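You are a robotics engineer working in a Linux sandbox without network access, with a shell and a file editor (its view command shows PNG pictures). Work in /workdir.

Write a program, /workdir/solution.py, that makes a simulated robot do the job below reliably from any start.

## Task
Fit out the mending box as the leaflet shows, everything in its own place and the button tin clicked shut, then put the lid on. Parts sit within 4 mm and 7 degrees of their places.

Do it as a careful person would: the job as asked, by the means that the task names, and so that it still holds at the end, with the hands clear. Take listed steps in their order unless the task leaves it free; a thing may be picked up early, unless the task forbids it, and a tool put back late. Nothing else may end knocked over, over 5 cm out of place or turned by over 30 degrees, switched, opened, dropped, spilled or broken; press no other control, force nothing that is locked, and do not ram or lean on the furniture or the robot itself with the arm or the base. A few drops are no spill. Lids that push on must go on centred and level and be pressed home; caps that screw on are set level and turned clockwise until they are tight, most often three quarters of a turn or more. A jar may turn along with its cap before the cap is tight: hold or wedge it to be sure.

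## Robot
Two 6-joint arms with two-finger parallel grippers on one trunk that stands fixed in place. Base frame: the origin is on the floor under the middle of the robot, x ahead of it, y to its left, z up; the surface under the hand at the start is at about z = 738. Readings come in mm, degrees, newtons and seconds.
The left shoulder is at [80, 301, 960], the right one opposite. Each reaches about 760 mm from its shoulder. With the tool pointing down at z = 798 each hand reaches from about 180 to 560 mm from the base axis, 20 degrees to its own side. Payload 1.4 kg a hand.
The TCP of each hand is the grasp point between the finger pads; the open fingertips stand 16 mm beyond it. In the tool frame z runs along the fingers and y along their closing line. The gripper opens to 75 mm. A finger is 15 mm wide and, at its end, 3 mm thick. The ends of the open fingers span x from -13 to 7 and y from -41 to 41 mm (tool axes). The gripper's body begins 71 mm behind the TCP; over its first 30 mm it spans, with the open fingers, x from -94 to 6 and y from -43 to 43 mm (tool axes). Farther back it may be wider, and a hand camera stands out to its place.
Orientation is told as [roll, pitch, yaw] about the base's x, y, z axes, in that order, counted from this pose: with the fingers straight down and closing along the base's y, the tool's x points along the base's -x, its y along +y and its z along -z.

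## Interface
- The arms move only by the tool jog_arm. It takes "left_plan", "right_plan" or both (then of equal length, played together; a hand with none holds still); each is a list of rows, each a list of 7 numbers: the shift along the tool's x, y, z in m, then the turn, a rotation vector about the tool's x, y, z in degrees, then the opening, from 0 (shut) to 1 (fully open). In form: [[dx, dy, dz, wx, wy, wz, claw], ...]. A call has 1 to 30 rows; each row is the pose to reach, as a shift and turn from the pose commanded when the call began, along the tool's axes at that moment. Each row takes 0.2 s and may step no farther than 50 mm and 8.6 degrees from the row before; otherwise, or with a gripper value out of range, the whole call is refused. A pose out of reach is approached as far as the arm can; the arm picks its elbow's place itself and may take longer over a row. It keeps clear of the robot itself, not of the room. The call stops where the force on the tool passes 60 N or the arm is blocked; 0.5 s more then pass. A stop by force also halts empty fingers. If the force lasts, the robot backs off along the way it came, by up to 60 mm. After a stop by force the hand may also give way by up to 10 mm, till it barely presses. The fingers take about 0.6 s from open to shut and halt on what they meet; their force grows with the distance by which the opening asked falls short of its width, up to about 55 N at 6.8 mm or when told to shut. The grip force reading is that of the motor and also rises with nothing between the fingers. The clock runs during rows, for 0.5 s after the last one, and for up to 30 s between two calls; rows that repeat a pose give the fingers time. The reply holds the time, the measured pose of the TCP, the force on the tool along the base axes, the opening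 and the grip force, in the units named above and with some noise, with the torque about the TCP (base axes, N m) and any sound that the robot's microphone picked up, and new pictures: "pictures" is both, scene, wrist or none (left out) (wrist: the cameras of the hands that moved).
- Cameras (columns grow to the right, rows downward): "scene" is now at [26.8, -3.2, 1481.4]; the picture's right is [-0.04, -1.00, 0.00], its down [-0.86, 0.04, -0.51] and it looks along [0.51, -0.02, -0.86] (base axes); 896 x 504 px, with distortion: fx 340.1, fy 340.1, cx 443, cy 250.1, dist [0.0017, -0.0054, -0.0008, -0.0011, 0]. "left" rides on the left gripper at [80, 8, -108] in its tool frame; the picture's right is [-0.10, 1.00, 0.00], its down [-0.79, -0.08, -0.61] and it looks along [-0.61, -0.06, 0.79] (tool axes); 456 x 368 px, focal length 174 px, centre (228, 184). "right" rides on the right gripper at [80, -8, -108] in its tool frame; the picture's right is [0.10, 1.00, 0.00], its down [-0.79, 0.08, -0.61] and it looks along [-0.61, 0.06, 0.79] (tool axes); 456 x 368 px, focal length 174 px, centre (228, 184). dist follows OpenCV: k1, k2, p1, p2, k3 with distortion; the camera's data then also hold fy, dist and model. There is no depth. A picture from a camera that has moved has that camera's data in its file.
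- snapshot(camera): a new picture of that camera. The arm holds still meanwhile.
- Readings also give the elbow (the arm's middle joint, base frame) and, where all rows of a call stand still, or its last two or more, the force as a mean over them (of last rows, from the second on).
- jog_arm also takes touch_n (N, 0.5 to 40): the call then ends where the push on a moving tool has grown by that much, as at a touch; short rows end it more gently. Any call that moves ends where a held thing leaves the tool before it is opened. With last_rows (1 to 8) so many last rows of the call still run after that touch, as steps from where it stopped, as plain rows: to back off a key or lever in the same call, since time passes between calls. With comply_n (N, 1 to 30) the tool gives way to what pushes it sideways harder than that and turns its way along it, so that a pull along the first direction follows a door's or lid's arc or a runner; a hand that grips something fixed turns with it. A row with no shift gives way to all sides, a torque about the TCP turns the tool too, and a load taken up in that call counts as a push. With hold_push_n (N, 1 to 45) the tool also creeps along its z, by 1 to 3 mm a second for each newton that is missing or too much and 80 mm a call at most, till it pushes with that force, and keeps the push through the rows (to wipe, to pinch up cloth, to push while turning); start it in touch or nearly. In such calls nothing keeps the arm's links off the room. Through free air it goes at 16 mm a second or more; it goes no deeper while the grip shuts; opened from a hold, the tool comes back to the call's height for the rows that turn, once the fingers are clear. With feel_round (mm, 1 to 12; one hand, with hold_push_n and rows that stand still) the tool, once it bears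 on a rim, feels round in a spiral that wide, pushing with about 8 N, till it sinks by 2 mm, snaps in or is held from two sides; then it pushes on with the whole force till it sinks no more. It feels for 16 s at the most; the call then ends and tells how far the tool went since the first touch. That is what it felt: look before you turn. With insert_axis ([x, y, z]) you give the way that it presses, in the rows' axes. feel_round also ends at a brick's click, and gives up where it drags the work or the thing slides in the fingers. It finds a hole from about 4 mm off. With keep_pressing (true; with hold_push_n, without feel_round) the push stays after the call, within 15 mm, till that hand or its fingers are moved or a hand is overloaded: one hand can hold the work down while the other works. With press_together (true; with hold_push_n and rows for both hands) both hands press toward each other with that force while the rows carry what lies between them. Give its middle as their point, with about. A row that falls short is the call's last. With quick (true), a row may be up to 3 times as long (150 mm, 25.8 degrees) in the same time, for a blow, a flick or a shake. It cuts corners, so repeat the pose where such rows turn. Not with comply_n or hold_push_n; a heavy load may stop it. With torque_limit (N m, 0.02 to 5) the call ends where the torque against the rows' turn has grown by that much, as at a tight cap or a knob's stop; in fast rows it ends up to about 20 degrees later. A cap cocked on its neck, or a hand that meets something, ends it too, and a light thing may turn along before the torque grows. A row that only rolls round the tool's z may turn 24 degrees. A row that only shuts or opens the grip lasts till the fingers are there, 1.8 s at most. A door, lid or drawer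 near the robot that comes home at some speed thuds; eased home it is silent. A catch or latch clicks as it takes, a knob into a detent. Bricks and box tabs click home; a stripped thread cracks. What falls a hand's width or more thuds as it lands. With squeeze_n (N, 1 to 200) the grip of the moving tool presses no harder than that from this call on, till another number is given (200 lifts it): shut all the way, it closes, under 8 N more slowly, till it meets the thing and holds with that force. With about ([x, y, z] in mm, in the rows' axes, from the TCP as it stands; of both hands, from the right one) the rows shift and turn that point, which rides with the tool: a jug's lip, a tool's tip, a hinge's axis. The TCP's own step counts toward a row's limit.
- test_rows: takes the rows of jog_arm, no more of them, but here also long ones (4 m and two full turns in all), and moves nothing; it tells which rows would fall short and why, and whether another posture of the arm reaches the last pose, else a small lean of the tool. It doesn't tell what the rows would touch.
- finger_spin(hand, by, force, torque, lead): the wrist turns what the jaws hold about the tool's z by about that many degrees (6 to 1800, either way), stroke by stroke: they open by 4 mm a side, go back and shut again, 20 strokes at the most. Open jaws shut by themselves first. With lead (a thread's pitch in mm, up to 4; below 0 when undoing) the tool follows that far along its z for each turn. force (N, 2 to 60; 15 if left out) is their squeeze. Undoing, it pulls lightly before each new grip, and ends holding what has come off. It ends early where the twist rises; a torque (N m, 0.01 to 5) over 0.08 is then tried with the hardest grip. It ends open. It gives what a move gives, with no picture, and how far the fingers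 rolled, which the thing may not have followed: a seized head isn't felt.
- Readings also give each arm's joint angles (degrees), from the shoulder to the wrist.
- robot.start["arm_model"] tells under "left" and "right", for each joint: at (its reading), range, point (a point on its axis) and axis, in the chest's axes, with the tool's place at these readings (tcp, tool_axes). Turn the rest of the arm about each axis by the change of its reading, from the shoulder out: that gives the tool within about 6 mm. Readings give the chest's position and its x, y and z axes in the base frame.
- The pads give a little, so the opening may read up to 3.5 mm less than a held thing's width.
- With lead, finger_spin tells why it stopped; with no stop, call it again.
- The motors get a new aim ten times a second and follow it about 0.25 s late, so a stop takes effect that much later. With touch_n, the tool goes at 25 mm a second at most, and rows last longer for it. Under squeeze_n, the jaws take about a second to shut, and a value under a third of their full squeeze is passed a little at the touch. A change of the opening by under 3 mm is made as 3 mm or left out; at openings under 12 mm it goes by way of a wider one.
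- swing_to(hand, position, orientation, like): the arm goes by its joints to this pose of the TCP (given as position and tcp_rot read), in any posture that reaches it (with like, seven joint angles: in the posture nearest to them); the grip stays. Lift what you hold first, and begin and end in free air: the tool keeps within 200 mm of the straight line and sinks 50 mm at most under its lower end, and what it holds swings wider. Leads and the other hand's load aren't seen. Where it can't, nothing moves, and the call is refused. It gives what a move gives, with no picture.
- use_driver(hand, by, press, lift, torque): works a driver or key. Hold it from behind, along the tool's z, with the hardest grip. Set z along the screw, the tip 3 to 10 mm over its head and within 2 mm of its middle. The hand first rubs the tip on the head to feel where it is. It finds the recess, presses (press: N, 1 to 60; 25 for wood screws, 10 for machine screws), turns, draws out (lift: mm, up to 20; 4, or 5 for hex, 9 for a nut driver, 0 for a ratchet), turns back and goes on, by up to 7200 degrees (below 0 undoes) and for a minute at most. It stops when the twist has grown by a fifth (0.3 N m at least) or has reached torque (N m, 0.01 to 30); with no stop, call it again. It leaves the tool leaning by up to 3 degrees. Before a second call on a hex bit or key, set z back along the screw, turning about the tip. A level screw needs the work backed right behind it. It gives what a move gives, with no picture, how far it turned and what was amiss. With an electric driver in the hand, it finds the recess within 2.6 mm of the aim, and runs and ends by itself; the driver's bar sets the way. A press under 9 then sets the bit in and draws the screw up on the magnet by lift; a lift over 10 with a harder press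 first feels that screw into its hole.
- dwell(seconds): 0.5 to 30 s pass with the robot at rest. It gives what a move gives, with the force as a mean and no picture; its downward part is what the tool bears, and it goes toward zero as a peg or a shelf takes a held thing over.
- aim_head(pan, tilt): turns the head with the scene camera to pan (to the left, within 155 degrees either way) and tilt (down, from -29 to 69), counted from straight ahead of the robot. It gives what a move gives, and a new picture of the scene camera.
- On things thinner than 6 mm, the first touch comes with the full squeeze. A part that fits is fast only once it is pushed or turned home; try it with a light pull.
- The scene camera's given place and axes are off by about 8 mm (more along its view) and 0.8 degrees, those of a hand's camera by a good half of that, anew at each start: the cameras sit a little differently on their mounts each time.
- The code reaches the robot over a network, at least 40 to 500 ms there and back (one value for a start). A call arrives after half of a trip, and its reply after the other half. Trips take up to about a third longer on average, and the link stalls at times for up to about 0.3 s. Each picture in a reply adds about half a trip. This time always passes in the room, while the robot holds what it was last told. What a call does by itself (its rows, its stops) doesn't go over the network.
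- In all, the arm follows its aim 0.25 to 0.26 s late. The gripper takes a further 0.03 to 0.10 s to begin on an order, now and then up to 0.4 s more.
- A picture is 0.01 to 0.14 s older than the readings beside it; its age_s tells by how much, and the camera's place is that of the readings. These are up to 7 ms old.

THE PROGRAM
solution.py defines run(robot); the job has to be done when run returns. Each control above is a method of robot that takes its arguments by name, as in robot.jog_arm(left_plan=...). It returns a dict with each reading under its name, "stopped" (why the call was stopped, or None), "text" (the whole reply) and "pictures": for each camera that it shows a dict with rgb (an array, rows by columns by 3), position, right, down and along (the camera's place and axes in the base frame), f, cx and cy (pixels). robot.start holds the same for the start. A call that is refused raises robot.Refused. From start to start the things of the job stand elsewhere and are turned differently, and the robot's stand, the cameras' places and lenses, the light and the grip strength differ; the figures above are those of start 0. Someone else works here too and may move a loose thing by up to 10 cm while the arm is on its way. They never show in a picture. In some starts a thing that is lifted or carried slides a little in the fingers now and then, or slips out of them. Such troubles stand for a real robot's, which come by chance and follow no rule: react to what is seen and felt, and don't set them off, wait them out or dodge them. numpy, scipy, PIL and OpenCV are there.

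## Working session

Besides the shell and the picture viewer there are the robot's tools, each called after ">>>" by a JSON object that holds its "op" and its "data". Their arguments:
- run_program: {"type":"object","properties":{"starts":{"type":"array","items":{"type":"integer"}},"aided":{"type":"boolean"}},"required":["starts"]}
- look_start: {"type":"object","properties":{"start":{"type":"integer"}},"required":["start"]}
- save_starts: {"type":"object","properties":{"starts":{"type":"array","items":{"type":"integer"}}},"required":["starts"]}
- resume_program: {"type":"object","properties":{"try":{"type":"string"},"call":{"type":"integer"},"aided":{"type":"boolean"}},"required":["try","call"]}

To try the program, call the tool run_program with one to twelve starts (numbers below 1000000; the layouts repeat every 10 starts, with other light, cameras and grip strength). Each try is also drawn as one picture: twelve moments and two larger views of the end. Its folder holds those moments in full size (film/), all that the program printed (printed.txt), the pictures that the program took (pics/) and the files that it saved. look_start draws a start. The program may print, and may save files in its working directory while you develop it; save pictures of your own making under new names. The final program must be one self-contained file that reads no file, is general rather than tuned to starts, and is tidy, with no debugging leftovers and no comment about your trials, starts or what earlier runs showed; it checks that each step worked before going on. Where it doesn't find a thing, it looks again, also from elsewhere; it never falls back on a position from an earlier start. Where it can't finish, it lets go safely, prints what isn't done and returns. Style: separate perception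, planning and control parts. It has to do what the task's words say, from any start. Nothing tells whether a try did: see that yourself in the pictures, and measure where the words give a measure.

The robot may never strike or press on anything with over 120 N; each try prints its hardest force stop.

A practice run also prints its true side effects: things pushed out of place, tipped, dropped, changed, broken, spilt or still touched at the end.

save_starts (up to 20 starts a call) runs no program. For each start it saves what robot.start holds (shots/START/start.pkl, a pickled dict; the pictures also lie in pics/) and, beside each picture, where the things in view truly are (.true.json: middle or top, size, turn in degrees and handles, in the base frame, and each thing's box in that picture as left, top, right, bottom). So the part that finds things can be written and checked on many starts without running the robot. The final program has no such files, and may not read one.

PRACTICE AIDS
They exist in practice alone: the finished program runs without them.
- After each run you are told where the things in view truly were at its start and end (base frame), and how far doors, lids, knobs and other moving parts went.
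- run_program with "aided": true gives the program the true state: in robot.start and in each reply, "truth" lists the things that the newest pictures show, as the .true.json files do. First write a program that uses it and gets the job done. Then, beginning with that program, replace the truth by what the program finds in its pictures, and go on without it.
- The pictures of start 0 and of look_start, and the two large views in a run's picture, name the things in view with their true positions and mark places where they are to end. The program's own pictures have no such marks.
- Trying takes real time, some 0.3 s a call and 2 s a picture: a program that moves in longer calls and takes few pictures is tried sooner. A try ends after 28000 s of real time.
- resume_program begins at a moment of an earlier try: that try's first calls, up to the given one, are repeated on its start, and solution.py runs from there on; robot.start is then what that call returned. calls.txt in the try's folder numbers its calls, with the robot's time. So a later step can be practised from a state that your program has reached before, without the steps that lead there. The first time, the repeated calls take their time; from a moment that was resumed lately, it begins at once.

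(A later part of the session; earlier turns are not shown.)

```bash
cd /workdir && cat src/e_world.py
```

```text
USUAL_TABLE = 740.0
LONG, LARGE = 80, 150
DOUBTFUL, SURE = 0.09, 0.25

# How far a pose may be off, as three shifts and three turns; between the fingers they are along the tool's axes.
LOOSE, SEATED = (4, 4, 5, 10, 10, 10), (1.5, 1.5, 2.5, 3, 3, 3)
HELD, SLIPPED = (3, 1, 3, 0.15, 0.15, 0.15), (3, 1, 3, 1, 7, 1)


def resting(thing):
    slide = max(2 * thing.grain, 3.5)
    return slide, slide, 0.9, 0.3, 0.3, min(np.degrees(1.5 * slide / thing.reach), 12)


def best(bodies):
    return max(filter(None, bodies), key=lambda body: body.merit, default=None)


class World:
    """What is known about the things on the table, and how pictures add to it."""

    def __init__(self, start):
        self.calibration = Calibration(start)
        self.box = Thing("box", box_solids())
        self.table, self.top = USUAL_TABLE, (np.abs(MAP[..., :2] - (500, 100)) < (300, 600)).all(-1)
        self.balance = dict.fromkeys(("scene", *SIDES), 1)
        self.trays, self.furniture, self.steps, self.parts = [], [], [], []

    def fixed(self):
        return [thing for thing in (self.box, PLATFORM, *self.trays, *self.furniture) if thing.T is not None]

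    def known(self, but=None):
        return [part for part in self.parts if part.T is not None and (but is None or part.name != but.name)]

    def neighbours(self, thing):
        return [part for part in self.known(thing) if part.reach <= LARGE]

    def ground(self, point):
        """The height of what lies under a point."""
        for holder in self.trays + [self.box] * bool(self.parts):
            if (np.abs(holder.inward(point)[:2]) < holder.bounds[0, 1, :2]).all():
                return self.table + holder.bounds[0, 1, 2] * holder.scale
        return self.table

    def seat(self, part):
        return self.box.T @ part.seat

    def lookouts(self):
        """Places over which to look for something that is missing, the likeliest first."""
        holders = self.trays[:1] + [self.box]
        places = [holder.outward(np.multiply(holder.bounds[0, 1], corner)) for holder in holders
                  for corner in ((0.5, 0.5, 0), (-0.5, -0.5, 0), (0.6, -0.6, 0), (-0.6, 0.6, 0))]
        reached = np.min([np.linalg.norm((MAP - SHOULDERS[side])[..., :2], axis=-1) for side in SIDES], 0) < 700
        spread = MAP[::55, ::55][(self.top & reached & ~footprints(self.furniture + holders))[::55, ::55]]
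        return places + sorted(spread, key=lambda place: length(place - holders[0].centre))

    # ---- views

    def view(self, reply, camera):
        view = View(reply["pictures"][camera], camera, reply)
        view.rgb = view.rgb * self.balance[camera]
        return self.place_camera(view)

    def place_camera(self, view):
        """Gives the view the camera pose and the hands that the readings imply."""
        view.T, view.spotter, view.hands = self.calibration.camera_pose(view), None, []
        for side in SIDES:
            tool = self.calibration.true_tool(side, tool_read(view.reply, side))
            view.hands.append(hand_body(round(view.reply[side + "_grip_width"])).at(tool))
            view.hands += limb_bodies(side, tool) if side != view.camera else []
        return view

    def balance_colours(self, views):
        """Takes the colour cast of one camera from how it sees the lining of the empty box."""
        floor = self.box.outward(grid((120, 8), (70, 8), (0, 1)) + UP * FLOOR)
        seen = np.vstack([view.sample(view.project(floor)[None])[0][view.sees(floor, [self.box] + view.hands, 0.1)]
                          for view in views]) + 1
        cast = np.median(seen / seen.mean(1, keepdims=True), 0) * np.mean(PAINT["lining"]) / PAINT["lining"]
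        self.balance[views[0].camera] = gains = np.float32(cast ** -0.7)
        for view in views:
            view.rgb, view.spotter = view.rgb * gains, None

    def spotter(self, view, thing):
        backdrop = [body for body in self.fixed() + self.known() if body.reach > LARGE and body.name != thing.name] + view.hands
        if view.spotter is None or view.spotter.backdrop != backdrop:
            view.spotter = Spotter(view, backdrop, self.table, self.top)
        return view.spotter

    def in_view(self, part, view):
        """The share of the part that the view shows."""
        return view.sees(part.samples(), self.fixed() + self.known(part) + view.hands, 5).mean()

    # ---- the box as the measuring mark

    def register(self, view, swing=0.0, limit=40):
        """Fits the camera of a view to the box and learns from that; swing is how far its aim may be off."""
        expected = self.place_camera(view).T
        own = view.hands[0 if view.camera == "left" else -1] if view.camera in SIDES else None

        def sight():
            hands = [body.at(view.T @ inverse(expected) @ body.T) if body is own else body for body in view.hands]
            return view, self.box, self.known() + self.trays + hands

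        def aim(x):
            view.T = moved(expected, turn=x, about=own.outward((-44, 0, -100)) if own else None)

        def arrange(x):
            view.T = moved(guess, *(x * spreads).reshape(2, 3))

        if swing:
            search(aim, grid(*[(swing, swing / 10)] * 3), sight())
        guess, spreads = view.T, np.repeat((10.0, 3.0) if swing else (4.0, 1.0), 3)
        _, covariance, outlines = fit(arrange, 6, lambda: [sight()], (8, 6, 4, 2) if swing else (5, 2))
        view.agreement = agreement(outlines, 30)
        noise = 0.6 * covariance * np.outer(spreads, spreads) + np.diag(np.repeat((0.05, 0.01), 3)) ** 2
        view.surprise = self.calibration.learn(view, self.box, noise, limit) if view.agreement > 0.35 else np.inf
        self.move_box(self.calibration.box_pose)
        self.place_camera(view)
        view.registered = view.surprise < limit
        return view.registered

    def move_box(self, T):
        for part in self.known():
            if part.seated:
                part.T = T @ inverse(self.box.T) @ part.T
        self.calibration.state[:4] = [*T[:3, 3], heading(T[:3, 0])]
        self.box.T, self.box.scale, self.table = self.calibration.box_pose, self.calibration.scale, T[2, 3]

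    # ---- poses of single things

    def fitted(self, thing, T, views, spreads, axes=np.eye(3)):
        """The thing in the pose near T at which its edges fall on those in the views, of which the last counts as true."""
        body, views = thing.at(T), [copy.copy(view) for view in views]
        centre, cameras = body.centre, [view.T for view in views]

        def arrange(x):
            body.T = moved(T, *(x[:6] * spreads).reshape(2, 3) @ axes.T, centre)
            for view, camera, shift in zip(views, cameras, x[6:].reshape(-1, 3)):
                view.T = moved(camera, shift * (0.25 if view.registered and views[-1].registered else 1.0))

        scenery = self.fixed() + self.known(thing)
        spans = (7, 5, 3, 2) if thing.reach > LONG else (3, 2) if views[-1].camera == "scene" else (6, 3, 2)
        outlines = fit(arrange, 3 + 3 * len(views), lambda: [(view, body, scenery + view.hands) for view in views], spans)[2]
        body.agreement = agreement(outlines, 4)
        return body

    def rated(self, body, views):
        """Notes on a fitted body how much of the pictures it explains, and how certain that makes it."""
        areas = [Patch(self.spotter(view, body), body, body.centre, self.neighbours(body), 0).match(body.T)[:2]
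                 for view in views if view.shows(view.project(body.centre))]
        explained, in_view = np.sum(areas + [(0, 0)], 0)
        if body.reach > LONG:
            explained = max(explained, in_view * (body.agreement - 0.45))
        body.merit = explained * (body.agreement + 0.15)
        body.certainty = body.merit / (in_view + 0.15 * body.reach ** 2)
        return body

    def rested(self, thing, T, view):
        """The nearest resting pose, at the same place in the view, and how many mm it differs from T."""
        ups = np.array([(rest @ thing.symmetries)[:, 2, :3] for rest in thing.rests]).reshape(-1, 3) @ T[:3, :3].T
        up, centre = ups[ups[:, 2].argmax()], thing.at(T).centre
        T = moved(T, turn=unit(np.cross(up, UP)) * angle_between(up, UP), about=centre)
        drop, ray = self.ground(centre) - thing.at(T).foot, unit(centre - view.eye)
        shift = np.r_[ray[:2] * drop * ray[2] / max(ray[2] ** 2, 0.3), drop]
        return moved(T, shift), np.hypot(drop, np.radians(angle_between(up, UP)) * min(thing.reach, 40))

    def refined(self, thing, T, views):
        """The thing fitted and rated near T: at rest on the ground, unless the pictures show that it leans or lies higher."""
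        level, off = self.rested(thing, T, views[-1])
        still = self.rated(self.fitted(thing, level, views, resting(thing)), views)
        if off > 3 or len(views) > 1:
            free = self.rated(self.fitted(thing, T if off > 3 else still.T, views, LOOSE), views)
            if self.rested(thing, free.T, views[-1])[1] > 3 and free.merit > still.merit + (off <= 3) * 0.1 * abs(still.merit):
                return free
        return still

    def spotted(self, thing, views, area):
        """The best match for the thing within an area of the table, as seen in the last view; None if there is none."""
        spotter, others, matches = self.spotter(views[-1], thing), self.neighbours(thing), []
        ways = thing.ways_to_rest(np.degrees(3 * thing.grain / thing.reach))
        middle = np.mean([thing.at(rest).centre[2] - thing.at(rest).foot for rest in thing.rests])
        for place in spotter.places(thing, self.table + middle + 3, others, area, 5 if thing.reach < LARGE else 8):
            patch = Patch(spotter, thing, place, others, max(0.55 * thing.reach, 12))
            foot = [*place[:2], self.ground(place) if isinstance(thing, Part) else self.table]
            found = sorted((patch.match(thing.standing(way, foot)) for way in ways), key=lambda match: -match[0])
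            matches += [match for k, match in enumerate(found[:12]) if all(
                thing.gap(match[2], better[2])[1] > 40 for better in found[:k])]
        matches.sort(key=lambda match: -match[0])
        return best(self.refined(thing, T, views) for gain, _, T in matches[:5] if gain > max(0.45 * matches[0][0], 0))

    def review(self, part, views):
        """Fits a loose part anew to the views that show it, and forgets its place if it is not there."""
        shares = [self.in_view(part, view) for view in views]
        views = [view for view, share in zip(views, shares) if share > 0.3]
        if not views:
            return False
        body = self.refined(part, part.T, views)
        if body.certainty < (SURE if body.agreement < 0.65 else DOUBTFUL):
            near = np.linalg.norm(MAP[..., :2] - part.centre[:2], axis=-1) < part.reach + 20
            body = best([body, self.spotted(part, views, near)])
        if body.agreement < 0.6 and len(views) > 1:
            ray = unit(views[-1].eye - body.centre)
            body = best([body] + [self.refined(part, moved(body.T, ray * nearer), views) for nearer in (9, 18, 30)])
        if body.certainty > DOUBTFUL:
            part.T, part.certainty = body.T, body.certainty
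        elif max(shares) > 0.6:
            part.forget()
        return body.certainty > DOUBTFUL

    def search_for(self, parts, views):
        """Looks for parts in the last view, the plainest first, and keeps each match that is better than what was known."""
        for part in sorted(parts, key=lambda part: -part.reach + {"black": 11, "white": 12}.get(part.paint, 0)):
            body = self.spotted(part, views, grown(self.top, 12 if part.reach < LONG else -20) & ~footprints(self.furniture))
            if body and body.certainty > max(part.certainty, DOUBTFUL):
                part.T, part.certainty = body.T, body.certainty

    def notch_side(self, part, views):
        """Above zero if a divider's notch shows where its pose has it, below zero if it shows at the other end."""
        evidence = 0.0
        for view in views:
            face = 2.1 * np.sign(part.inward(view.eye)[1])
            spots = np.array([[[(end * part.notch + x, face, z) for x in np.arange(-8, 8.1)] for z in np.arange(13, 20.1)]
                              for end in (1, -1)])
            points = part.outward(spots.reshape(-1, 3))
            rows = view.sees(points, self.fixed() + self.known(part) + view.hands, 1).reshape(spots.shape[:3]).all((0, 2))
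            if rows.sum() > 2:
                strips = np.log(view.sample(view.project(points)[None]).reshape(spots.shape)[:, rows] + 20)
                profile = np.median(strips - strips[:, :, [0, 1, -2, -1]].mean(2, keepdims=True), 1)
                evidence -= np.diff(np.linalg.norm(profile, axis=-1)[:, 4:-4].max(1))[0]
        return evidence

    def in_hand(self, part, tool, views):
        """The held part fitted to the views, or None if they do not show it between the fingers."""
        def better(body, starts, spreads):
            rival = max((self.fitted(part, T, views, spreads, tool[:3, :3]) for T in starts), key=lambda b: b.agreement)
            return rival if rival.agreement > body.agreement + 0.05 else body

        ray = unit(part.centre - views[-1].eye)
        body = self.fitted(part, part.T, views, HELD, tool[:3, :3])
        body = better(body, [moved(part.T, ray * far) for far in (-4, 4)], HELD)
        body = better(body, [body.T], SLIPPED)
        if body.agreement < 0.6:
            slips = [moved(part.T, turn=tool[:3, 1] * angle, about=carry(tool, (0, 0, 8))) for angle in
                     np.array([-1, -0.6, -0.35, -0.15, 0.15, 0.35, 0.6, 1]) * min(2400 / part.reach, 70)]
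            slips += [moved(part.T, way * far) for way in (-UP, tool[:3, 0], -tool[:3, 0]) for far in (6, 13)]
            body.agreement += 0.05
            body = better(body, slips, SLIPPED)
        return body if body.agreement > 0.35 else None

    def check_seat(self, part, views):
        """Notes and returns whether the views show the part in its place."""
        seat = self.seat(part)
        bodies = [self.rated(self.fitted(part, T, views, spreads), views) for T, spreads in ((seat, SEATED), (part.T, LOOSE))]
        body = bodies[int(bodies[1].agreement > bodies[0].agreement + 0.12)]
        shift, turn = part.gap(body.T, seat)
        part.T, part.certainty, part.seated = body.T, body.certainty, body.agreement > 0.4 and shift < 3.5 and turn < 6
        if body.agreement <= 0.4 and body.certainty < DOUBTFUL:
            part.forget()
        return part.seated

    # ---- the table as a whole

    def mapped(self, views, feature, height=0):
        """The cells of the table's map in which any of the views shows a feature."""
        spotters = [self.spotter(view, self.box) for view in views]
        return np.any([spotter.mapped(getattr(spotter, feature), self.table + height) for spotter in spotters], 0)

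    def find_top(self, views):
        """Maps the table's top from views of the head's camera."""
        bare = self.mapped(views, "bare")
        found = pieces(grown(grown(bare, -14), 14))
        if found:
            corners = corners_of(np.vstack([cells for cells in found if len(cells) > 0.12 * len(found[0])]))
            border = bare & grown(self.mapped(views, "clear") & ~bare, 6)
            tops = (covered([rectangle_round(corners, angle)]) for angle in np.arange(0, 90, 0.5))
            self.top = max(tops, key=lambda top: (top & border & ~grown(top, -12)).sum())
        for view in views:
            view.spotter = None

    def find_large(self, thing, views):
        return best(self.spotted(thing, [view], grown(self.top, -60)) for view in views)

    def find_box(self, views):
        self.find_top(views)
        box = self.find_large(self.box, views)
        if box is None:
            return False
        self.calibration.box_may_have_moved(30)
        self.move_box(raised(box.T, self.table - box.T[2, 3]))
        return sum(self.register(view, 2, np.inf) for view in views) > 0

    def survey(self, views):
        """Once the box is found, finds the other large things in views of the head's camera."""
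        self.steps = leaflet_steps(self.box.scale)
        self.parts, self.trays, self.furniture = sum(self.steps, []), [], []
        self.find_top([self.place_camera(view) for view in views])
        lid = self.find_large(self.parts[-1], views)
        if lid:
            self.parts[-1].T, self.parts[-1].certainty = lid.T, DOUBTFUL
        self.find_trays(views)
        self.find_furniture(views)

    def find_trays(self, views):
        """The tray with the stands is known by its shape, any other by having the same colour."""
        tray = Thing("notions tray", notions_tray_solids(), self.box.scale)
        tray.grain = 8.0
        tray = self.find_large(tray, views)
        if tray is None:
            return
        self.trays = [tray]
        fittings = Thing(tray.name, tray.solids[5:], tray.scale)
        tray.T = max((tray.T, tray.T @ spin(180)), key=lambda T: self.fitted(fittings, T, views, resting(fittings)).agreement)
        tray.T = self.fitted(tray, tray.T, views, resting(tray)).T
        alike = self.mapped(views, "like_tray", TRAY_FLOOR) & grown(self.top, -10) & ~grown(footprints([tray, self.box]), 15)
        for cells in pieces(grown(alike, -5), 45)[:1]:
            middle, size, angle = cv2.minAreaRect(np.float32(cells[:, :2]))
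            if min(size) > 150:
                self.trays.append(Body("tray", tray_solids(np.add(size, 10) / 2), pose((*middle, self.table), UP * angle)))

    def find_furniture(self, views):
        """What is large and not yet known is the leaflet, if it has no vivid colours, or else a basket."""
        large = [body for body in [self.box] + self.trays + self.known() if body.reach > LARGE]
        hidden = covered(views[0].on_level(views[0].project(body.outward(body.corners)), self.table) for body in large)
        bare = grown(grown(self.mapped(views, "bare"), -13), 13)
        unknown = grown(self.top & self.mapped(views, "clear") & ~bare & ~grown(hidden, 6), -20)
        vivid = self.mapped(views, "vivid")
        for cells in pieces(grown(unknown, -30), 30):
            area = grown(grown(covered([cells]), 45) & unknown, 20)
            if vivid[area].mean() < 0.06 and area.sum() * CELL ** 2 > LARGE ** 2:
                self.furniture.append(self.leaflet_behind(MAP[area], views))
            else:
                self.furniture.append(Body("basket", basket_solids(corners_of(MAP[area])), pose(UP * self.table)))

    def leaflet_behind(self, cells, views):
        """The leaflet that hides these cells: it stands on their longest side that faces the robot."""
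        corners = corners_of(cells)
        inward = np.cross(UP, np.roll(corners, -1, 0) - corners)
        T = spin(heading(inward[inward[:, 0].argmax()]))
        xs, ys, _ = (cells @ T[:3, :3]).T
        foot = ys[xs < xs.min() + 25]
        T, scale = T @ pose((xs.min(), (foot.min() + foot.max()) / 2, self.table)), np.ptp(foot) / LEAFLET_WIDTH
        leaflet = Body("leaflet", leaflet_solids())

        def arrange(x):
            leaflet.T, leaflet.scale = T @ pose((8 * x[0], 8 * x[1], 0), (0, 2 * x[2], 2 * x[3])), scale + 0.03 * x[4]

        fit(arrange, 5, lambda: [(view, leaflet, self.fixed() + view.hands) for view in views], (8, 5, 2))
        return leaflet
```

```bash
cd /workdir && cat src/g_control.py
```

```text
# ======================================================================================
# Control
# ======================================================================================

HOVER = 7.0
TAPS = np.vstack([np.zeros((2, 3)), 1.6 * ring(3), -2.6 * ring(3)])


class Mishap(Exception):
    """A step has not gone as planned."""


class Load:
    """A part in a hand; grip is the tool's pose in the part's frame and width the opening that it takes."""

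    def __init__(self, side, part, grip, width):
        self.side, self.part, self.grip, self.width = side, part, grip, width


class Arms:
    """Moves the hands to true poses and takes their pictures."""

    def __init__(self, robot, world, planner):
        self.robot, self.world, self.planner, self.reply = robot, world, planner, robot.start
        self.commanded = {side: tool_read(robot.start, side) for side in SIDES}
        self.opening = dict.fromkeys(SIDES, FULL_OPENING)
        self.load, self.clicked = None, False

    def tool(self, side):
        return self.world.calibration.true_tool(side, tool_read(self.reply, side))

    def tools(self):
        return {side: self.tool(side) for side in SIDES}

    def width(self, side):
        return self.reply[side + "_grip_width"]

    def jog(self, plans, **options):
        """Plays rows through the readings given for each hand; returns whether the call ended early."""
        for side, readings in plans.items():
            steps = [difference(inverse(self.commanded[side]) @ T, np.eye(4)) for T in readings]
            options[side + "_plan"] = [np.r_[step[:3] / 1000, step[3:], self.opening[side] / FULL_OPENING].tolist() for step in steps]
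        self.reply = self.robot.jog_arm(**options)
        self.clicked |= "click" in self.reply["text"]
        ended = bool(self.reply["stopped"]) or "out of reach" in self.reply["text"]
        for side, readings in plans.items():
            read = tool_read(self.reply, side)
            for T in (readings[:1] if ended else readings) + [read]:
                self.world.calibration.travelled(side, T)
            if "row's line" in self.reply["text"]:
                way, gone = (difference(T, self.commanded[side])[:3] for T in (readings[-1], read))
                read = between(self.commanded[side], readings[-1], np.clip(gone @ way / max(way @ way, 1e-6), 0, 1))
            self.commanded[side] = read if ended else readings[-1]
        self.mind_load()
        return ended

    def mind_load(self):
        load = self.load
        if load:
            load.part.T = self.tool(load.side) @ inverse(load.grip)
            if self.width(load.side) < 0.4 * load.width:
                load.part.forget()
                self.load = None
                raise Mishap("it slipped out of the fingers")

    def follow(self, side, tools, step=30.0, **options):
        """Moves through true poses in rows of at most so many mm; returns whether it was stopped."""
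        ahead = [reachable(side, self.world.calibration.reading_for(side, tool)) for tool in tools]
        while ahead:
            readings = []
            for last, T in zip([self.commanded[side]] + ahead, ahead):
                rows = int(np.ceil((np.linalg.norm(difference(T, last).reshape(2, 3), axis=1) / (step, 6.5)).max()))
                readings += [between(last, T, (k + 1) / rows) for k in range(rows)]
            if readings and self.jog({side: readings[:24]}, **options):
                return True
            ahead = readings[24:]
        return False

    def slide(self, side, tool, step=12.0, **options):
        return self.follow(side, [tool], step, **options)

    def lower(self, side, tool, force):
        """Moves down to a pose until something resists; returns how far above the pose it has ended."""
        height = self.tool(side)[2, 3]
        while self.slide(side, tool, 5.0, touch_n=force) and self.tool(side)[2, 3] < height - 0.8:
            height = self.tool(side)[2, 3]
        return self.tool(side)[2, 3] - tool[2, 3]

    def travel(self, side, goal):
        """Goes over the things to a pose, after taking the other arm out of the way if need be."""
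        points = hand_points(round(max(self.width(side), self.opening[side])))[::2]
        if self.load and self.load.side == side:
            points = np.vstack([points, self.load.part.at(inverse(self.load.grip)).outward(self.load.part.corners)])
        poses, room = self.planner.path(side, self.tools(), goal, points)
        for azimuth in (0, 60):
            if room <= 18:
                self.draw_in(other(side), azimuth)
                poses, room = self.planner.path(side, self.tools(), goal, points)
        if room < 0:
            raise Mishap("there is no clear way for the hand")
        if self.follow(side, poses[1:]):
            raise Mishap("the arm met something on its way")

    def draw_in(self, side, azimuth):
        """Takes an empty hand high and near its shoulder, and at least so many degrees round to its own side."""
        if self.load and self.load.side == side:
            return
        joints, outward = joints_for(side, self.tool(side)), OUTWARD[side]
        for goal in drawn_in(side, joints[0], joints[5]), drawn_in(side, outward * max(outward * joints[0], azimuth), joints[5] / 2):
            self.follow(side, self.planner.path(side, self.tools(), goal, hand_points(FULL_OPENING)[::2])[0][1:], 45.0)

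    def set_fingers(self, side, opening, squeeze=200):
        self.opening[side] = min(opening, FULL_OPENING)
        self.jog({side: [self.commanded[side]]}, squeeze_n=squeeze)

    def look(self, *sides):
        """Views of the hands' cameras, taken at one moment; the pause also shows where the hands come to rest."""
        self.jog({side: [self.commanded[side]] for side in sides}, pictures="wrist")
        for side in sides:
            self.commanded[side] = between(self.commanded[side], tool_read(self.reply, side), 0.4)
        return [self.world.view(self.reply, side) for side in sides]

    def overview(self):
        """Views of the whole table from the head, with the arms out of the way."""
        for side in SIDES:
            self.draw_in(side, 88)
        return [self.world.view(self.robot.aim_head(pan=pan, tilt=56), "scene") for pan in (30, -15)]


class Job:
    """Puts the parts in, step by step, and sees to it that each has got to its place."""

    TRIES = 7

    def __init__(self, robot):
        self.world = World(robot.start)
        self.planner = Planner(self.world)
        self.arms = Arms(robot, self.world, self.planner)

    # ---- looking

    def look(self, *sides):
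        """Views of the hands' cameras, set right by the box where they show it."""
        world, views = self.world, self.arms.look(*sides)
        for view in views:
            if length(view.eye - world.box.centre) < 400 and view.shows(view.project(world.box.centre)):
                world.register(view) or self.find_box_again(view)
        return [world.place_camera(view) for view in views]

    def find_box_again(self, view):
        self.world.calibration.box_may_have_moved(2)
        return self.world.register(view, 2)

    def go_to_see(self, body, sides=SIDES, eyes=(), margin=18.0, busy=()):
        """Takes the better placed of some hands to where it sees a body; returns that hand, or None."""
        tools = self.arms.tools()
        _, tool, side = min(((*self.planner.viewpoint(side, tools, body, eyes, margin, busy), side) for side in sides), key=lambda o: o[0])
        if tool is None:
            return None
        self.arms.opening[side] = FULL_OPENING
        self.arms.travel(side, tool)
        return side

    def view_of(self, body, views=(), sides=SIDES):
        """A list with one more view of a body, unless no hand can get to see it."""
        side = self.go_to_see(body, sides, [view.eye for view in views])
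        return [*views, *(self.look(side) if side else ())]

    def get_bearings(self):
        """Finds the box, learns the errors of arms and cameras from views of it, and then finds all else."""
        world, overview = self.world, self.arms.overview()
        if not world.find_box(overview):
            raise Mishap("the box was not found")
        world.balance_colours(overview)
        world.survey(overview)
        for side in SIDES[::-1]:
            views = []
            while len(views) < 7 and self.go_to_see(world.box, [side], [view.eye for view in views], 45 if len(views) < 3 else 20):
                views += self.arms.look(side)
                if len(views) == 3:
                    world.calibration.mount_camera(side, views)
                for view in views if len(views) >= 3 else ():
                    view.registered or world.register(view, 7, 100)
            if sum(view.registered for view in views) < 3:
                raise Mishap(f"the {side} hand's camera does not make out the box")
            world.balance_colours([world.place_camera(view) for view in views])
        world.calibration.fix_frame()
        world.survey(overview)
        self.search_overview(overview)

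    def search_overview(self, overview):
        for view in overview:
            self.world.search_for([part for part in self.world.parts if part.certainty < SURE and not part.seated], [view])

    def examine(self, part, side=None):
        """Looks closely at a loose part and its neighbours; returns the views, or none if the part is not there."""
        world, views = self.world, []
        sides = [side or min(SIDES, key=lambda s: length(part.centre - SHOULDERS[s]))]
        for count in range(4):
            views = self.view_of(part, views, sides)
            found = world.review(part, views)
            if part.T is None:
                return []
            plain = part.certainty > SURE and abs(part.T[2, 2]) > 0.99
            if found and (abs(world.notch_side(part, views)) > 0.6 if part.notch else plain or count > 0):
                break
        for neighbour in world.neighbours(part):
            if not neighbour.seated and length(neighbour.centre - part.centre) < part.reach + neighbour.reach + 45:
                world.review(neighbour, views)
        if part.notch and world.notch_side(part, views) < 0:
            part.T = part.T @ spin(180)
        return views

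    def find(self, part):
        """Views that show a part where it now is; it is searched for from near and from afar if need be."""
        world = self.world
        views = self.examine(part) if part.T is not None else []
        places = [part.last_seen] * (part.last_seen is not None) + [None, *world.lookouts(), None]
        while not views and places:
            place = places.pop(0)
            if place is None:
                self.search_overview(self.arms.overview())
            else:
                for view in self.view_of(part.at(part.standing(np.eye(4), (*place[:2], world.ground(place))))):
                    world.search_for([p for p in world.parts if p.T is None], [view])
            views = self.examine(part) if part.T is not None else []
        if not views:
            raise Mishap("it was not found")
        return views

    # ---- handling

    def take(self, part, side, tool, width, views):
        """Picks a part up with a planned grip, which is aimed anew as the hand comes near."""
        world, arms = self.world, self.arms
        planned, grip = part.T, inverse(part.T) @ tool
        arms.opening[side] = self.planner.opening_for(part, tool, width)
        arms.travel(side, raised(tool, max(45, part.outward(part.corners)[:, 2].max() + 40 - tool[2, 3])))
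        for height in (45, 0):
            if not world.review(part, views[-1:] + self.look(side)) and (height or part.T is None):
                raise Mishap("it is no longer where it was")
            if part.gap(part.T, planned)[0] > 8 or part.gap(part.T, planned)[1] > 20:
                raise Mishap("it has moved")
            tool = part.likest(part.T, planned) @ grip
            if height:
                arms.slide(side, raised(tool, arms.tool(side)[2, 3] - tool[2, 3] - 8))
            if arms.lower(side, tool, 5) > 4:
                raise Mishap("the fingers met something")
        arms.set_fingers(side, 0, part.squeeze)
        if not width - 4.5 < arms.width(side) < width + 3 or arms.width(side) < 0.4:
            arms.set_fingers(side, arms.width(side) + PLAY + width * (arms.width(side) < width))
            raise Mishap("the fingers did not close on it as they should")
        arms.load = Load(side, part, inverse(part.likest(part.T, planned)) @ arms.tool(side), arms.width(side))
        part.seated = False
        arms.slide(side, raised(tool, max(world.table + CEILING - part.foot, 20)), 10.0)

    def sight_load(self, watcher):
        """Finds how the held part sits in the fingers; returns by how many mm that differs from what was thought."""
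        load = self.arms.load
        views = self.look(*filter(None, (watcher, load.side)))
        self.arms.mind_load()
        body = self.world.in_hand(load.part, self.arms.tool(load.side), views) or load.part
        shift, turn = load.part.gap(body.T, load.part.T)
        load.part.T, load.grip = body.T, inverse(body.T) @ self.arms.tool(load.side)
        return shift + np.radians(turn) * body.reach

    def watcher_for(self, station, *others):
        """Takes the free hand to where it sees the mouth of a holder differently from the carrying hand and others."""
        arms, load = self.arms, self.arms.load
        eyes = [carry(arms.tool(side), self.world.calibration.mounts[side][:3, 3]) for side in (load.side, *filter(None, others))]
        busy = [arms.tool(load.side), self.aim(station.T, station.mouth + HOVER), self.aim(station.T, station.mouth / 2)]
        return self.go_to_see(load.part.at(raised(station.T, station.mouth + HOVER)), [other(load.side)], eyes, busy=busy)

    def bring(self, stations):
        """Carries the held part over the best of some stations; returns that one and the hand that watches."""
        arms, load, watcher = self.arms, self.arms.load, None
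        for _ in range(3):
            cost, station, tool = self.planner.put(load.part, load.side, load.grip, load.width, stations)
            if cost > 6 * REGRIP and len(stations) == 1:
                stations = stations + self.planner.stopovers(load.part, stations[0])
                cost, station, tool = self.planner.put(load.part, load.side, load.grip, load.width, stations)
            if tool is None:
                raise Mishap("it cannot be put down as it is held")
            arms.travel(load.side, raised(tool, max(self.world.table + CEILING - load.part.at(station.T).foot, station.mouth + 15)))
            watcher = self.watcher_for(station) if station.mouth else None
            if self.sight_load(watcher) < 8:
                break
        return station, watcher

    def aim(self, target, height):
        """The pose of the tool that has the held part so high over a target."""
        load = self.arms.load
        return raised(load.part.likest(target, load.part.T), height) @ load.grip

    def insert(self, station, watcher):
        """Lines the held part up over its holder and lowers it in; while it meets the rim, it tries a little to the side."""
        world, arms, side = self.world, self.arms, self.arms.load.side
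        seat = inverse(world.box.T) @ station.T if station.onward else arms.load.part.seat
        for attempt, offset in enumerate(TAPS):
            if attempt == 3:
                watcher = self.watcher_for(station, watcher) or watcher
            for _ in range(3):
                arms.slide(side, self.aim(world.box.T @ seat, station.mouth + HOVER))
                if self.sight_load(watcher) < 2:
                    break
            target = moved(world.box.T @ seat, offset)
            arms.slide(side, self.aim(target, station.mouth + 4))
            short = arms.lower(side, self.aim(target, -4), 4) - 4
            if 2.5 < short < station.mouth - 5:
                short = arms.lower(side, raised(arms.tool(side), -short - 8), 10) - 8
            if short < 3.5 or arms.load.part.lid:
                return
            world.calibration.box_may_have_moved(0.3)
            arms.slide(side, raised(arms.tool(side), max(station.mouth - short, 0) + HOVER))
        raise Mishap("it does not go into its holder")

    def let_go(self):
        """Opens the fingers a little and lifts them clear."""
        arms, load = self.arms, self.arms.load
        arms.load = None
        arms.set_fingers(load.side, load.width + 0.7 * PLAY)
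        arms.slide(load.side, raised(arms.tool(load.side), 55), 8.0)

    def set_down(self, target):
        self.arms.slide(self.arms.load.side, self.aim(target, 12))
        self.arms.lower(self.arms.load.side, self.aim(target, -4), 2)
        self.let_go()

    def press_home(self, part):
        """Presses on the middle of a lid, harder and harder until it clicks."""
        arms = self.arms
        side, tool = self.planner.press(part)
        arms.opening[side], arms.clicked = 0, False
        arms.travel(side, raised(tool, 15))
        for force in (15, 30, 45):
            if not arms.clicked:
                arms.lower(side, raised(tool, -8), 4)
                arms.jog({side: [arms.commanded[side]] * 12}, hold_push_n=force, insert_axis=(-tool[2, :3]).tolist())
                arms.jog({side: [arms.commanded[side]] * 12}, hold_push_n=1, insert_axis=(-tool[2, :3]).tolist())
                arms.slide(side, raised(tool, 5))
        arms.slide(side, raised(tool, 50))

    def check(self, part, views=()):
        """Whether a part is seen in its place; it is looked at from more sides before it counts as out of it."""
        body = part.at(self.world.seat(part))
        for _ in range(3):
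            part.T = body.T if part.T is None else part.T
            if views and self.world.check_seat(part, views):
                return True
            views = self.view_of(body, views)[-2:]
        return self.world.check_seat(part, views)

    def advance(self, part, aside=False):
        """Takes a part up once and puts it into its seat or, failing that, where it is better placed for it."""
        if part is self.world.parts[-1] and not self.inspect():
            raise Mishap("the box is not ready for it")
        views = self.find(part)
        culprit = None if aside else self.planner.hindrance(part)
        if culprit:
            return self.advance(culprit, True)
        cost, side, tool, width, stations = self.planner.pick(part, aside)
        if not np.isfinite(cost):
            raise Mishap("no hand can get it to its place")
        self.take(part, side, tool, width, views)
        station, watcher = self.bring(stations)
        if not station.mouth:
            return self.set_down(station.T)
        self.insert(station, watcher)
        self.let_go()
        self.world.calibration.box_may_have_moved(0.3)
        if not station.onward:
            if part.lid:
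                self.press_home(part)
            if not self.check(part, self.look(*filter(None, (watcher, side)))):
                raise Mishap("it does not sit in its place")

    def recover(self):
        """Puts down what is held: on a free spot or, failing that, on whatever is under it."""
        arms = self.arms
        for _ in range(2):
            with contextlib.suppress(Mishap):
                if load := arms.load:
                    arms.slide(load.side, raised(arms.tool(load.side), max(self.world.table + CEILING - load.part.foot, 1)))
                    self.set_down(self.bring(self.planner.dumps(load.part))[0].T)
        with contextlib.suppress(Mishap):
            if load := arms.load:
                arms.lower(load.side, raised(arms.tool(load.side), self.world.table - load.part.foot), 3)
                self.let_go()

    # ---- the job as a whole

    def attempt(self, part):
        part.failures += 0.25
        try:
            self.advance(part)
        except Mishap as mishap:
            part.failures, part.trouble = part.failures + 0.75, str(mishap)
            self.recover()

    def urgency(self, part):
        """Within a step, parts that are easy to get at come first, and of those the ones with the longest way."""
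        if part.T is None:
            return int(part.failures), True, 0.0
        return int(part.failures), self.planner.difficulty(part) > 3 * REGRIP, -length(self.world.seat(part)[:3, 3] - part.centre)

    def next_part(self):
        """The part to go on with, if any; a lid waits until all before it is in."""
        complete = True
        for step in self.world.steps:
            pending = [part for part in step if not part.seated and part.failures < self.TRIES and (complete or not part.lid)]
            if pending:
                return min(pending, key=self.urgency)
            complete &= all(part.seated for part in step)
        return None

    def inspect(self):
        """Whether all parts are still seen in their places, before the box is closed."""
        views = self.view_of(self.world.box, self.view_of(self.world.box))
        return all([self.check(part, views) for part in self.world.parts[:-1]])

    def fit_out(self):
        while part := self.next_part():
            self.attempt(part)

    def finish(self):
        """Takes the hands clear, and tells what is not done."""
        self.recover()
        for side in SIDES:
            self.arms.draw_in(side, 30)
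        for part in self.world.parts:
            if not part.seated:
                print(f"Not done: the {part.name} is not in its place ({part.trouble}).")


def run(robot):
    job = Job(robot)
    try:
        job.get_bearings()
        job.fit_out()
    except (Mishap, robot.Refused) as trouble:
        print(f"Not done: the mending box is not fitted out ({trouble}).")
    job.finish()
```

```bash
cd /workdir && cat src/f_planning.py
```

```text
# ======================================================================================
# Planning
# ======================================================================================

CEILING = 88.0
APART = 42.0
REGRIP = 5.0
PLAY = 11.0

# How far beyond the TCP a pinch may lie, and what counts against that.
DEPTHS = ((3, 0.0), (8, 0.2), (12, 1.2), (18, 5.0))


def other(side):
    return SIDES[side == "left"]


def arm_bodies(side, tool):
    return [hand_body(FULL_OPENING).at(tool)] + limb_bodies(side, tool)


def drawn_in(side, azimuth, roll=0.0):
    """The pose of a hand that is held high and near its shoulder."""
    return joint_frames(side, (azimuth, 3, 102, 68, 0, roll))[-1]


class Grips:
    """Ways to hold a part: poses of the tool in the part's frame, with the width held and what counts against each."""

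    def __init__(self, grips):
        self.poses, self.widths, self.flaws = map(np.array, zip(*grips))

    @classmethod
    def of(cls, part):
        grips, body = [], part.at(np.eye(4))
        for rank, (point, closing, width) in enumerate(part.pinches):
            for y in (closing, -closing)[:1 + (part.turns != ROUND)]:
                pinch = pose(point)
                pinch[:3, :3] = np.c_[np.cross(y, np.roll(y, 1)), y, np.roll(y, 1)]
                for angle, (depth, flaw) in itertools.product(np.arange(0, 360, 7.5), DEPTHS):
                    grip = pinch @ pose(turn=(0, angle, 0)) @ pose(-UP * depth)
                    touches = body.distance(carry(grip, [(0, width / 2 - 1.5, min(depth, 12))]), 5)[0] < 0.5
                    if touches and body.distance(carry(grip, hand_points(round(width) + 8)), 5).min() > 2:
                        grips.append((grip, width, flaw + 0.5 * rank))
        return cls(grips)


class Station:
    """A pose in which a part is taken up or put down; onward is the cost of getting it from there to its seat."""

    def __init__(self, T, mouth=0.0, onward=np.inf):
        self.T, self.mouth, self.onward, self.costs = T, mouth, onward, None


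class Planner:
    """Chooses grips, places, viewpoints and paths. Its costs are about 1 for each slight risk."""

    def __init__(self, world):
        self.world, self.grips, self.random = world, {}, np.random.default_rng(0)

    def grips_for(self, part):
        if part.name not in self.grips:
            self.grips[part.name] = Grips.of(part)
        return self.grips[part.name]

    # ---- grips

    def rate(self, part, station, side, grips, without=None):
        """For each grip, the cost and the pose of the best way to have the hand at a station."""
        tools = (station.T @ part.symmetries)[None] @ grips.poses[:, None]
        tilt, slant = np.degrees(np.arccos(-tools[..., 2, 2].clip(-1, 1))), np.degrees(np.abs(tools[..., 2, 1]))
        some = np.nonzero((tilt < 80) & (slant < np.minimum(slant.min(1, keepdims=True) + 4, 35)))
        costs = np.full(tilt.shape, np.inf)
        above = tools[some] + np.outer([0, 0, station.mouth + 15, 0], [0, 0, 0, 1])
        room = np.minimum(*(self.world.calibration.room(side, poses) for poses in (tools[some], above)))
        costs[some] = np.where(room > 0.3, 5 / (room.clip(0) + 1) + (tilt[some] / 45) ** 2 + (slant[some] / 15) ** 2, np.inf)
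        for width in np.unique(grips.widths):
            some = np.nonzero(np.isfinite(costs) & (grips.widths == width)[:, None])
            if len(some[0]):
                costs[some] += self.tightness(tools[some], round(width + PLAY / 2), (part, without))
        return costs.min(1), tools[np.arange(len(tools)), costs.argmin(1)]

    def tightness(self, tools, opening, ignored):
        """The cost of how near a hand in each of some poses, and on its way down there, comes to things."""
        world, hand = self.world, hand_points(opening)
        leeway = 1 + np.linalg.norm(hand - (0, 0, 10), axis=1) / 45
        points = carry_all(tools, hand)
        floor = np.minimum(clearance(points, world.trays, 15), points[..., 2] - world.table)
        bodies = [body for body in world.fixed() + world.known() if body not in world.trays and body not in ignored]
        beside = clearance(points, bodies, 25)
        beside[:, ::2] = np.minimum(beside[:, ::2], clearance(points[:, ::2] + UP * 25, bodies, 25))
        beside = np.minimum(beside, clearance(points + UP * 65, [PLATFORM] + world.furniture, 25))
        floor, beside = (np.where(gaps < limit, gaps / leeway, 15).min(1) for gaps, limit in ((floor, 15), (beside, 25)))
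        return np.where((floor > 0.5) & (beside > -1), 3 / (floor.clip(0) + 0.5) + 18 / (beside.clip(-1) + 1.6) - 1.2, np.inf)

    def opening_for(self, part, tool, width):
        """The opening that leaves the fingers the most room between a part and its neighbours."""
        plays = np.array([1.8, 1.4, 1, 0.75, 0.5]) * PLAY
        openings = np.minimum(width + plays, FULL_OPENING).round()
        return openings[np.argmin([self.tightness(tool[None], opening, (part,))[0] + 30 / play for opening, play in zip(openings, plays)])]

    def costs_at(self, part, station, without=None):
        """The cost of each grip at a station, for each hand."""
        if station.costs is None:
            station.costs, station.tools = map(np.array, zip(*(
                self.rate(part, station, side, self.grips_for(part), without) for side in SIDES)))
        return station.costs

    # ---- routes of parts

    def free_spots(self, part):
        """Places on the table and its trays that have the most room round them."""
        world = self.world
        things = [Body("", [solid], tray.T, tray.scale) for tray in world.trays for solid in tray.solids[1:]]
        room = room_within(grown(world.top, -25) & ~footprints([world.box, PLATFORM] + things + world.furniture + world.known(part)))
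        reaches = np.array([np.linalg.norm((MAP - SHOULDERS[side])[..., :2], axis=-1) for side in SIDES])
        merit = np.where((room > part.reach + 5) & (reaches.min(0) < 600) & (reaches.min(0) > 200),
                         np.minimum(room, 70) - 0.2 * reaches.max(0).clip(520, 750), -np.inf)
        spots = []
        while len(spots) < 7 and np.isfinite(merit.max()):
            spot = MAP[np.unravel_index(merit.argmax(), merit.shape)]
            merit[np.linalg.norm(MAP - spot, axis=-1) < 110] = -np.inf
            spots.append(spot + UP * world.ground(spot))
        return spots

    def stopovers(self, part, seat):
        """Stations at which a part can be put down and taken anew on the way to its seat."""
        world, flaws = self.world, self.grips_for(part).flaws
        stations = [Station(world.seat(twin), twin.mouth) for twin in world.parts
                    if part.notch and twin.notch and twin is not part and not twin.seated]
        if part.paint != "ply":
            stations = [Station(part.standing(way, spot)) for spot in self.free_spots(part) for way in part.ways_to_rest(45)]
        for _ in range(3):
            onward = np.min([self.costs_at(part, station) + station.onward for station in stations + [seat]], 0)
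            for station in stations:
                station.onward = (station.costs + flaws + onward).min() + REGRIP
        return stations

    def dumps(self, part):
        """Stations at which to be rid of a held part: at rest if that can be, or else as it is held."""
        ways = [(way, 0.0) for way in part.ways_to_rest(45)] + [(spin(turn) @ part.T, 50.0) for turn in range(0, 360, 45)]
        return [Station(part.standing(way, spot), 0.0, cost) for spot in self.free_spots(part) for way, cost in ways]

    def seat_station(self, part):
        return Station(self.world.seat(part), part.mouth, 0.0)

    def pick(self, part, aside=False):
        """How to take a part up to get it to its seat, or else aside: the cost, hand, tool pose, width and stations ahead."""
        start, seat, grips = Station(part.T), self.seat_station(part), self.grips_for(part)
        taking, stations = self.costs_at(part, start) + grips.flaws, [seat][aside:]
        if not np.isfinite(taking).any():
            return np.inf, None, None, None, []
        totals = taking + self.costs_at(part, seat)
        if aside or totals.min() > taking.min() + (seat.costs + grips.flaws).min() + REGRIP:
            stations += [station for station in self.stopovers(part, seat) if part.gap(station.T, part.T)[0] > 20 + 100 * aside]
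            totals = taking + np.min([station.costs + station.onward for station in stations] + [taking + np.inf], 0)
        chance = self.random.random(totals.shape) * part.failures
        hand, grip = np.unravel_index((totals + chance).argmin(), totals.shape)
        return totals[hand, grip], SIDES[hand], start.tools[hand, grip], grips.widths[grip], stations

    def put(self, part, side, grip, width, stations):
        """Where to put a part as it is now held: the cost, the station and the tool's pose there."""
        choice = np.inf, None, None
        for station in sorted(stations, key=lambda station: station.onward):
            if station.onward < choice[0]:
                (cost,), (tool,) = self.rate(part, station, side, Grips([(grip, width, 0)]))
                choice = min(choice, (cost + station.onward, station, tool), key=lambda option: option[0])
        return choice

    def difficulty(self, part, without=None):
        """The least cost of taking a part up at all."""
        return (self.costs_at(part, Station(part.T), without) + self.grips_for(part).flaws).min()

    def hindrance(self, part):
        """A loose part that had better be moved before this one is taken, if there is one."""
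        cost, culprit = min(self.difficulty(part), 60), None
        for neighbour in self.world.neighbours(part) if cost > 3 * REGRIP else ():
            if not neighbour.seated and length(neighbour.centre - part.centre) < part.reach + neighbour.reach + 110:
                detour = self.difficulty(part, neighbour) + 2 * REGRIP
                if detour < cost and detour + self.difficulty(neighbour) < cost:
                    cost, culprit = detour + self.difficulty(neighbour), neighbour
        return culprit

    def press(self, part):
        """The hand, and its pose, to bear on the middle of a lid with shut fingers."""
        top = pose(UP * part.corners[:, 2].max() * part.scale)
        fingers = Grips((top @ spin(turn) @ pose(turn=(0, 180 + tilt, 0)) @ pose((-1, 0, -15)), 0, 0)
                        for tilt in range(-50, 51, 5) for turn in range(0, 360 // part.turns, 15))
        options = [(*self.rate(part, Station(part.T), side, fingers), side) for side in SIDES]
        costs, tools, side = min(options, key=lambda option: option[0].min())
        return side, tools[costs.argmin()]

    # ---- viewpoints

    def viewpoint(self, side, tools, body, eyes=(), margin=18.0, busy=()):
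        """A pose from which a hand's camera sees a body well, and differently from some eyes, with its cost.

        tools are the present poses of both hands; if the other one cannot make way, busy are the poses that it will take.
        """
        world, mount, count = self.world, self.world.calibration.mounts[side], 900
        low, high = np.transpose([(-25, 25), (115, 190), (-40, 40), (-105, 105), (-0.4, 0.4), (-0.7, -0.2), (140, 260)])
        draws = self.random.uniform(low, high, (count, 7))
        turns = Rotation.from_euler("ZYX", draws[:, :3] + (heading(body.centre - SHOULDERS[side]), 0, 0), degrees=True)
        distance = draws[:, 6] + margin + 90 * (np.arange(count) % 5 == 0)
        poses = np.tile(np.eye(4), (count, 1, 1))
        poses[:, :3, :3] = (turns * Rotation.from_euler("z", draws[:, 3:4], degrees=True)).as_matrix()
        aims = carry(mount, unit(np.c_[draws[:, 4:6], np.ones(count)]) * distance[:, None])
        poses[:, :3, 3] = body.centre - np.einsum("nij,nj->ni", poses[:, :3, :3], aims)
        points, lenses = carry_all(poses, hand_points(FULL_OPENING)[::2]), carry_all(poses, mount[None, :3, 3])[:, 0]
        arm = [limb for tool in busy for limb in arm_bodies(other(side), tool)]
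        feasible = ((world.calibration.room(side, poses) > 4) & (points[..., 2].min(1) > world.table + CEILING + margin - 18)
                    & (clearance(points, world.fixed() + world.known(), margin).min(1) >= margin)
                    & (clearance(points, arm, APART + 25).min(1) >= APART + 25))
        rays = unit(lenses - body.centre)
        joints = joints_for(side, poses)
        costs = distance / 60 + np.abs(joints - joints_for(side, tools[side])).max(1) / 120 + (-OUTWARD[side] * joints[:, 0] / 45).clip(0) ** 3
        costs += sum(2.5 * np.abs(rays @ unit(eye - body.centre)) ** 3 for eye in eyes) + 6 * np.maximum(0.6 - rays[:, 2], 0)
        hiding = [thing for thing in world.fixed() + world.known() if thing.name != body.name] + arm
        sizes = np.ptp(body.corners, axis=0)
        faces = np.abs(rays @ body.T[:3, :3]) @ (sizes.min() / sizes)
        marks = body.samples() + 6 * unit(body.samples() - body.centre) * bool(busy)
        options = [(costs[k] - 1.5 * min(faces[k], 1) + 5 * (1 - unhidden(marks, lenses[k], hiding, 5).mean()), poses[k])
                   for k in np.argsort(np.where(feasible, costs - 1.5 * faces, np.inf))[:min(feasible.sum(), 45)]
                   if self.limb_room(side, poses[k], arm) > 20]
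        options.sort(key=lambda option: option[0])
        return next((option for option in options[:8] if not busy or self.path(
            side, tools, option[1], hand_points(FULL_OPENING)[::2])[1] > 18), (np.inf, None))

    # ---- paths

    def limb_room(self, side, tool, arm):
        """How far the forearm and wrist stay from the other arm and the furniture."""
        joints = np.array([frame[:3, 3] for frame in joint_frames(side, joints_for(side, tool))])
        points = np.vstack([np.linspace(joints[2], joints[3], 7), joints[4]])
        return min(clearance(points, arm, 150).min() - APART, clearance(points, self.world.furniture, 100).min()) - 42

    def path(self, side, tools, goal, points):
        """Poses that take a hand over the things to its goal, and the room that they leave.

        points lie on the hand and on what it holds, in the tool's frame.
        """
        world, arm = self.world, arm_bodies(other(side), tools[other(side)])
        ends = [joints_for(side, T) for T in (tools[side], goal)]
        near = [drawn_in(side, joints[0], joints[5]) for joints in ends]

        def aloft(T, ceiling):
            return raised(T, max(world.table + ceiling - carry(T, points)[:, 2].min(), 0))

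        def room(poses):
            hand = carry_all(np.array(poses), points)
            beside = clearance(hand, world.furniture + [PLATFORM], 25).min(1)
            allowance = np.max([25 - beside[k] - 0.15 * np.abs(hand - hand[k]).max((1, 2)) for k in (0, -1)], 0)
            return min((beside + allowance.clip(0)).min(), clearance(hand, arm, APART + 25).min() - APART,
                       *(self.limb_room(side, T, arm) for T in poses[::-2]))

        options = []
        for ceiling, detour in ((CEILING, []), (1.7 * CEILING, []), (CEILING, near[:1]), (CEILING, near[1:]), (CEILING, near)):
            stops = [joints_for(side, T) for T in (aloft(tools[side], ceiling), *detour, aloft(goal, ceiling))]
            poses = [tools[side], aloft(tools[side], ceiling)]
            for a, b in zip(stops, stops[1:]):
                poses += [aloft(joint_frames(side, q)[-1], ceiling) for q in np.linspace(a, b, 2 + int(np.abs(a - b).max() / 4))[1:-1]]
            poses += [aloft(goal, ceiling), goal]
            options.append((poses, room(poses)))
            if options[-1][1] > 18:
                break
        return max(options, key=lambda option: option[1])
```

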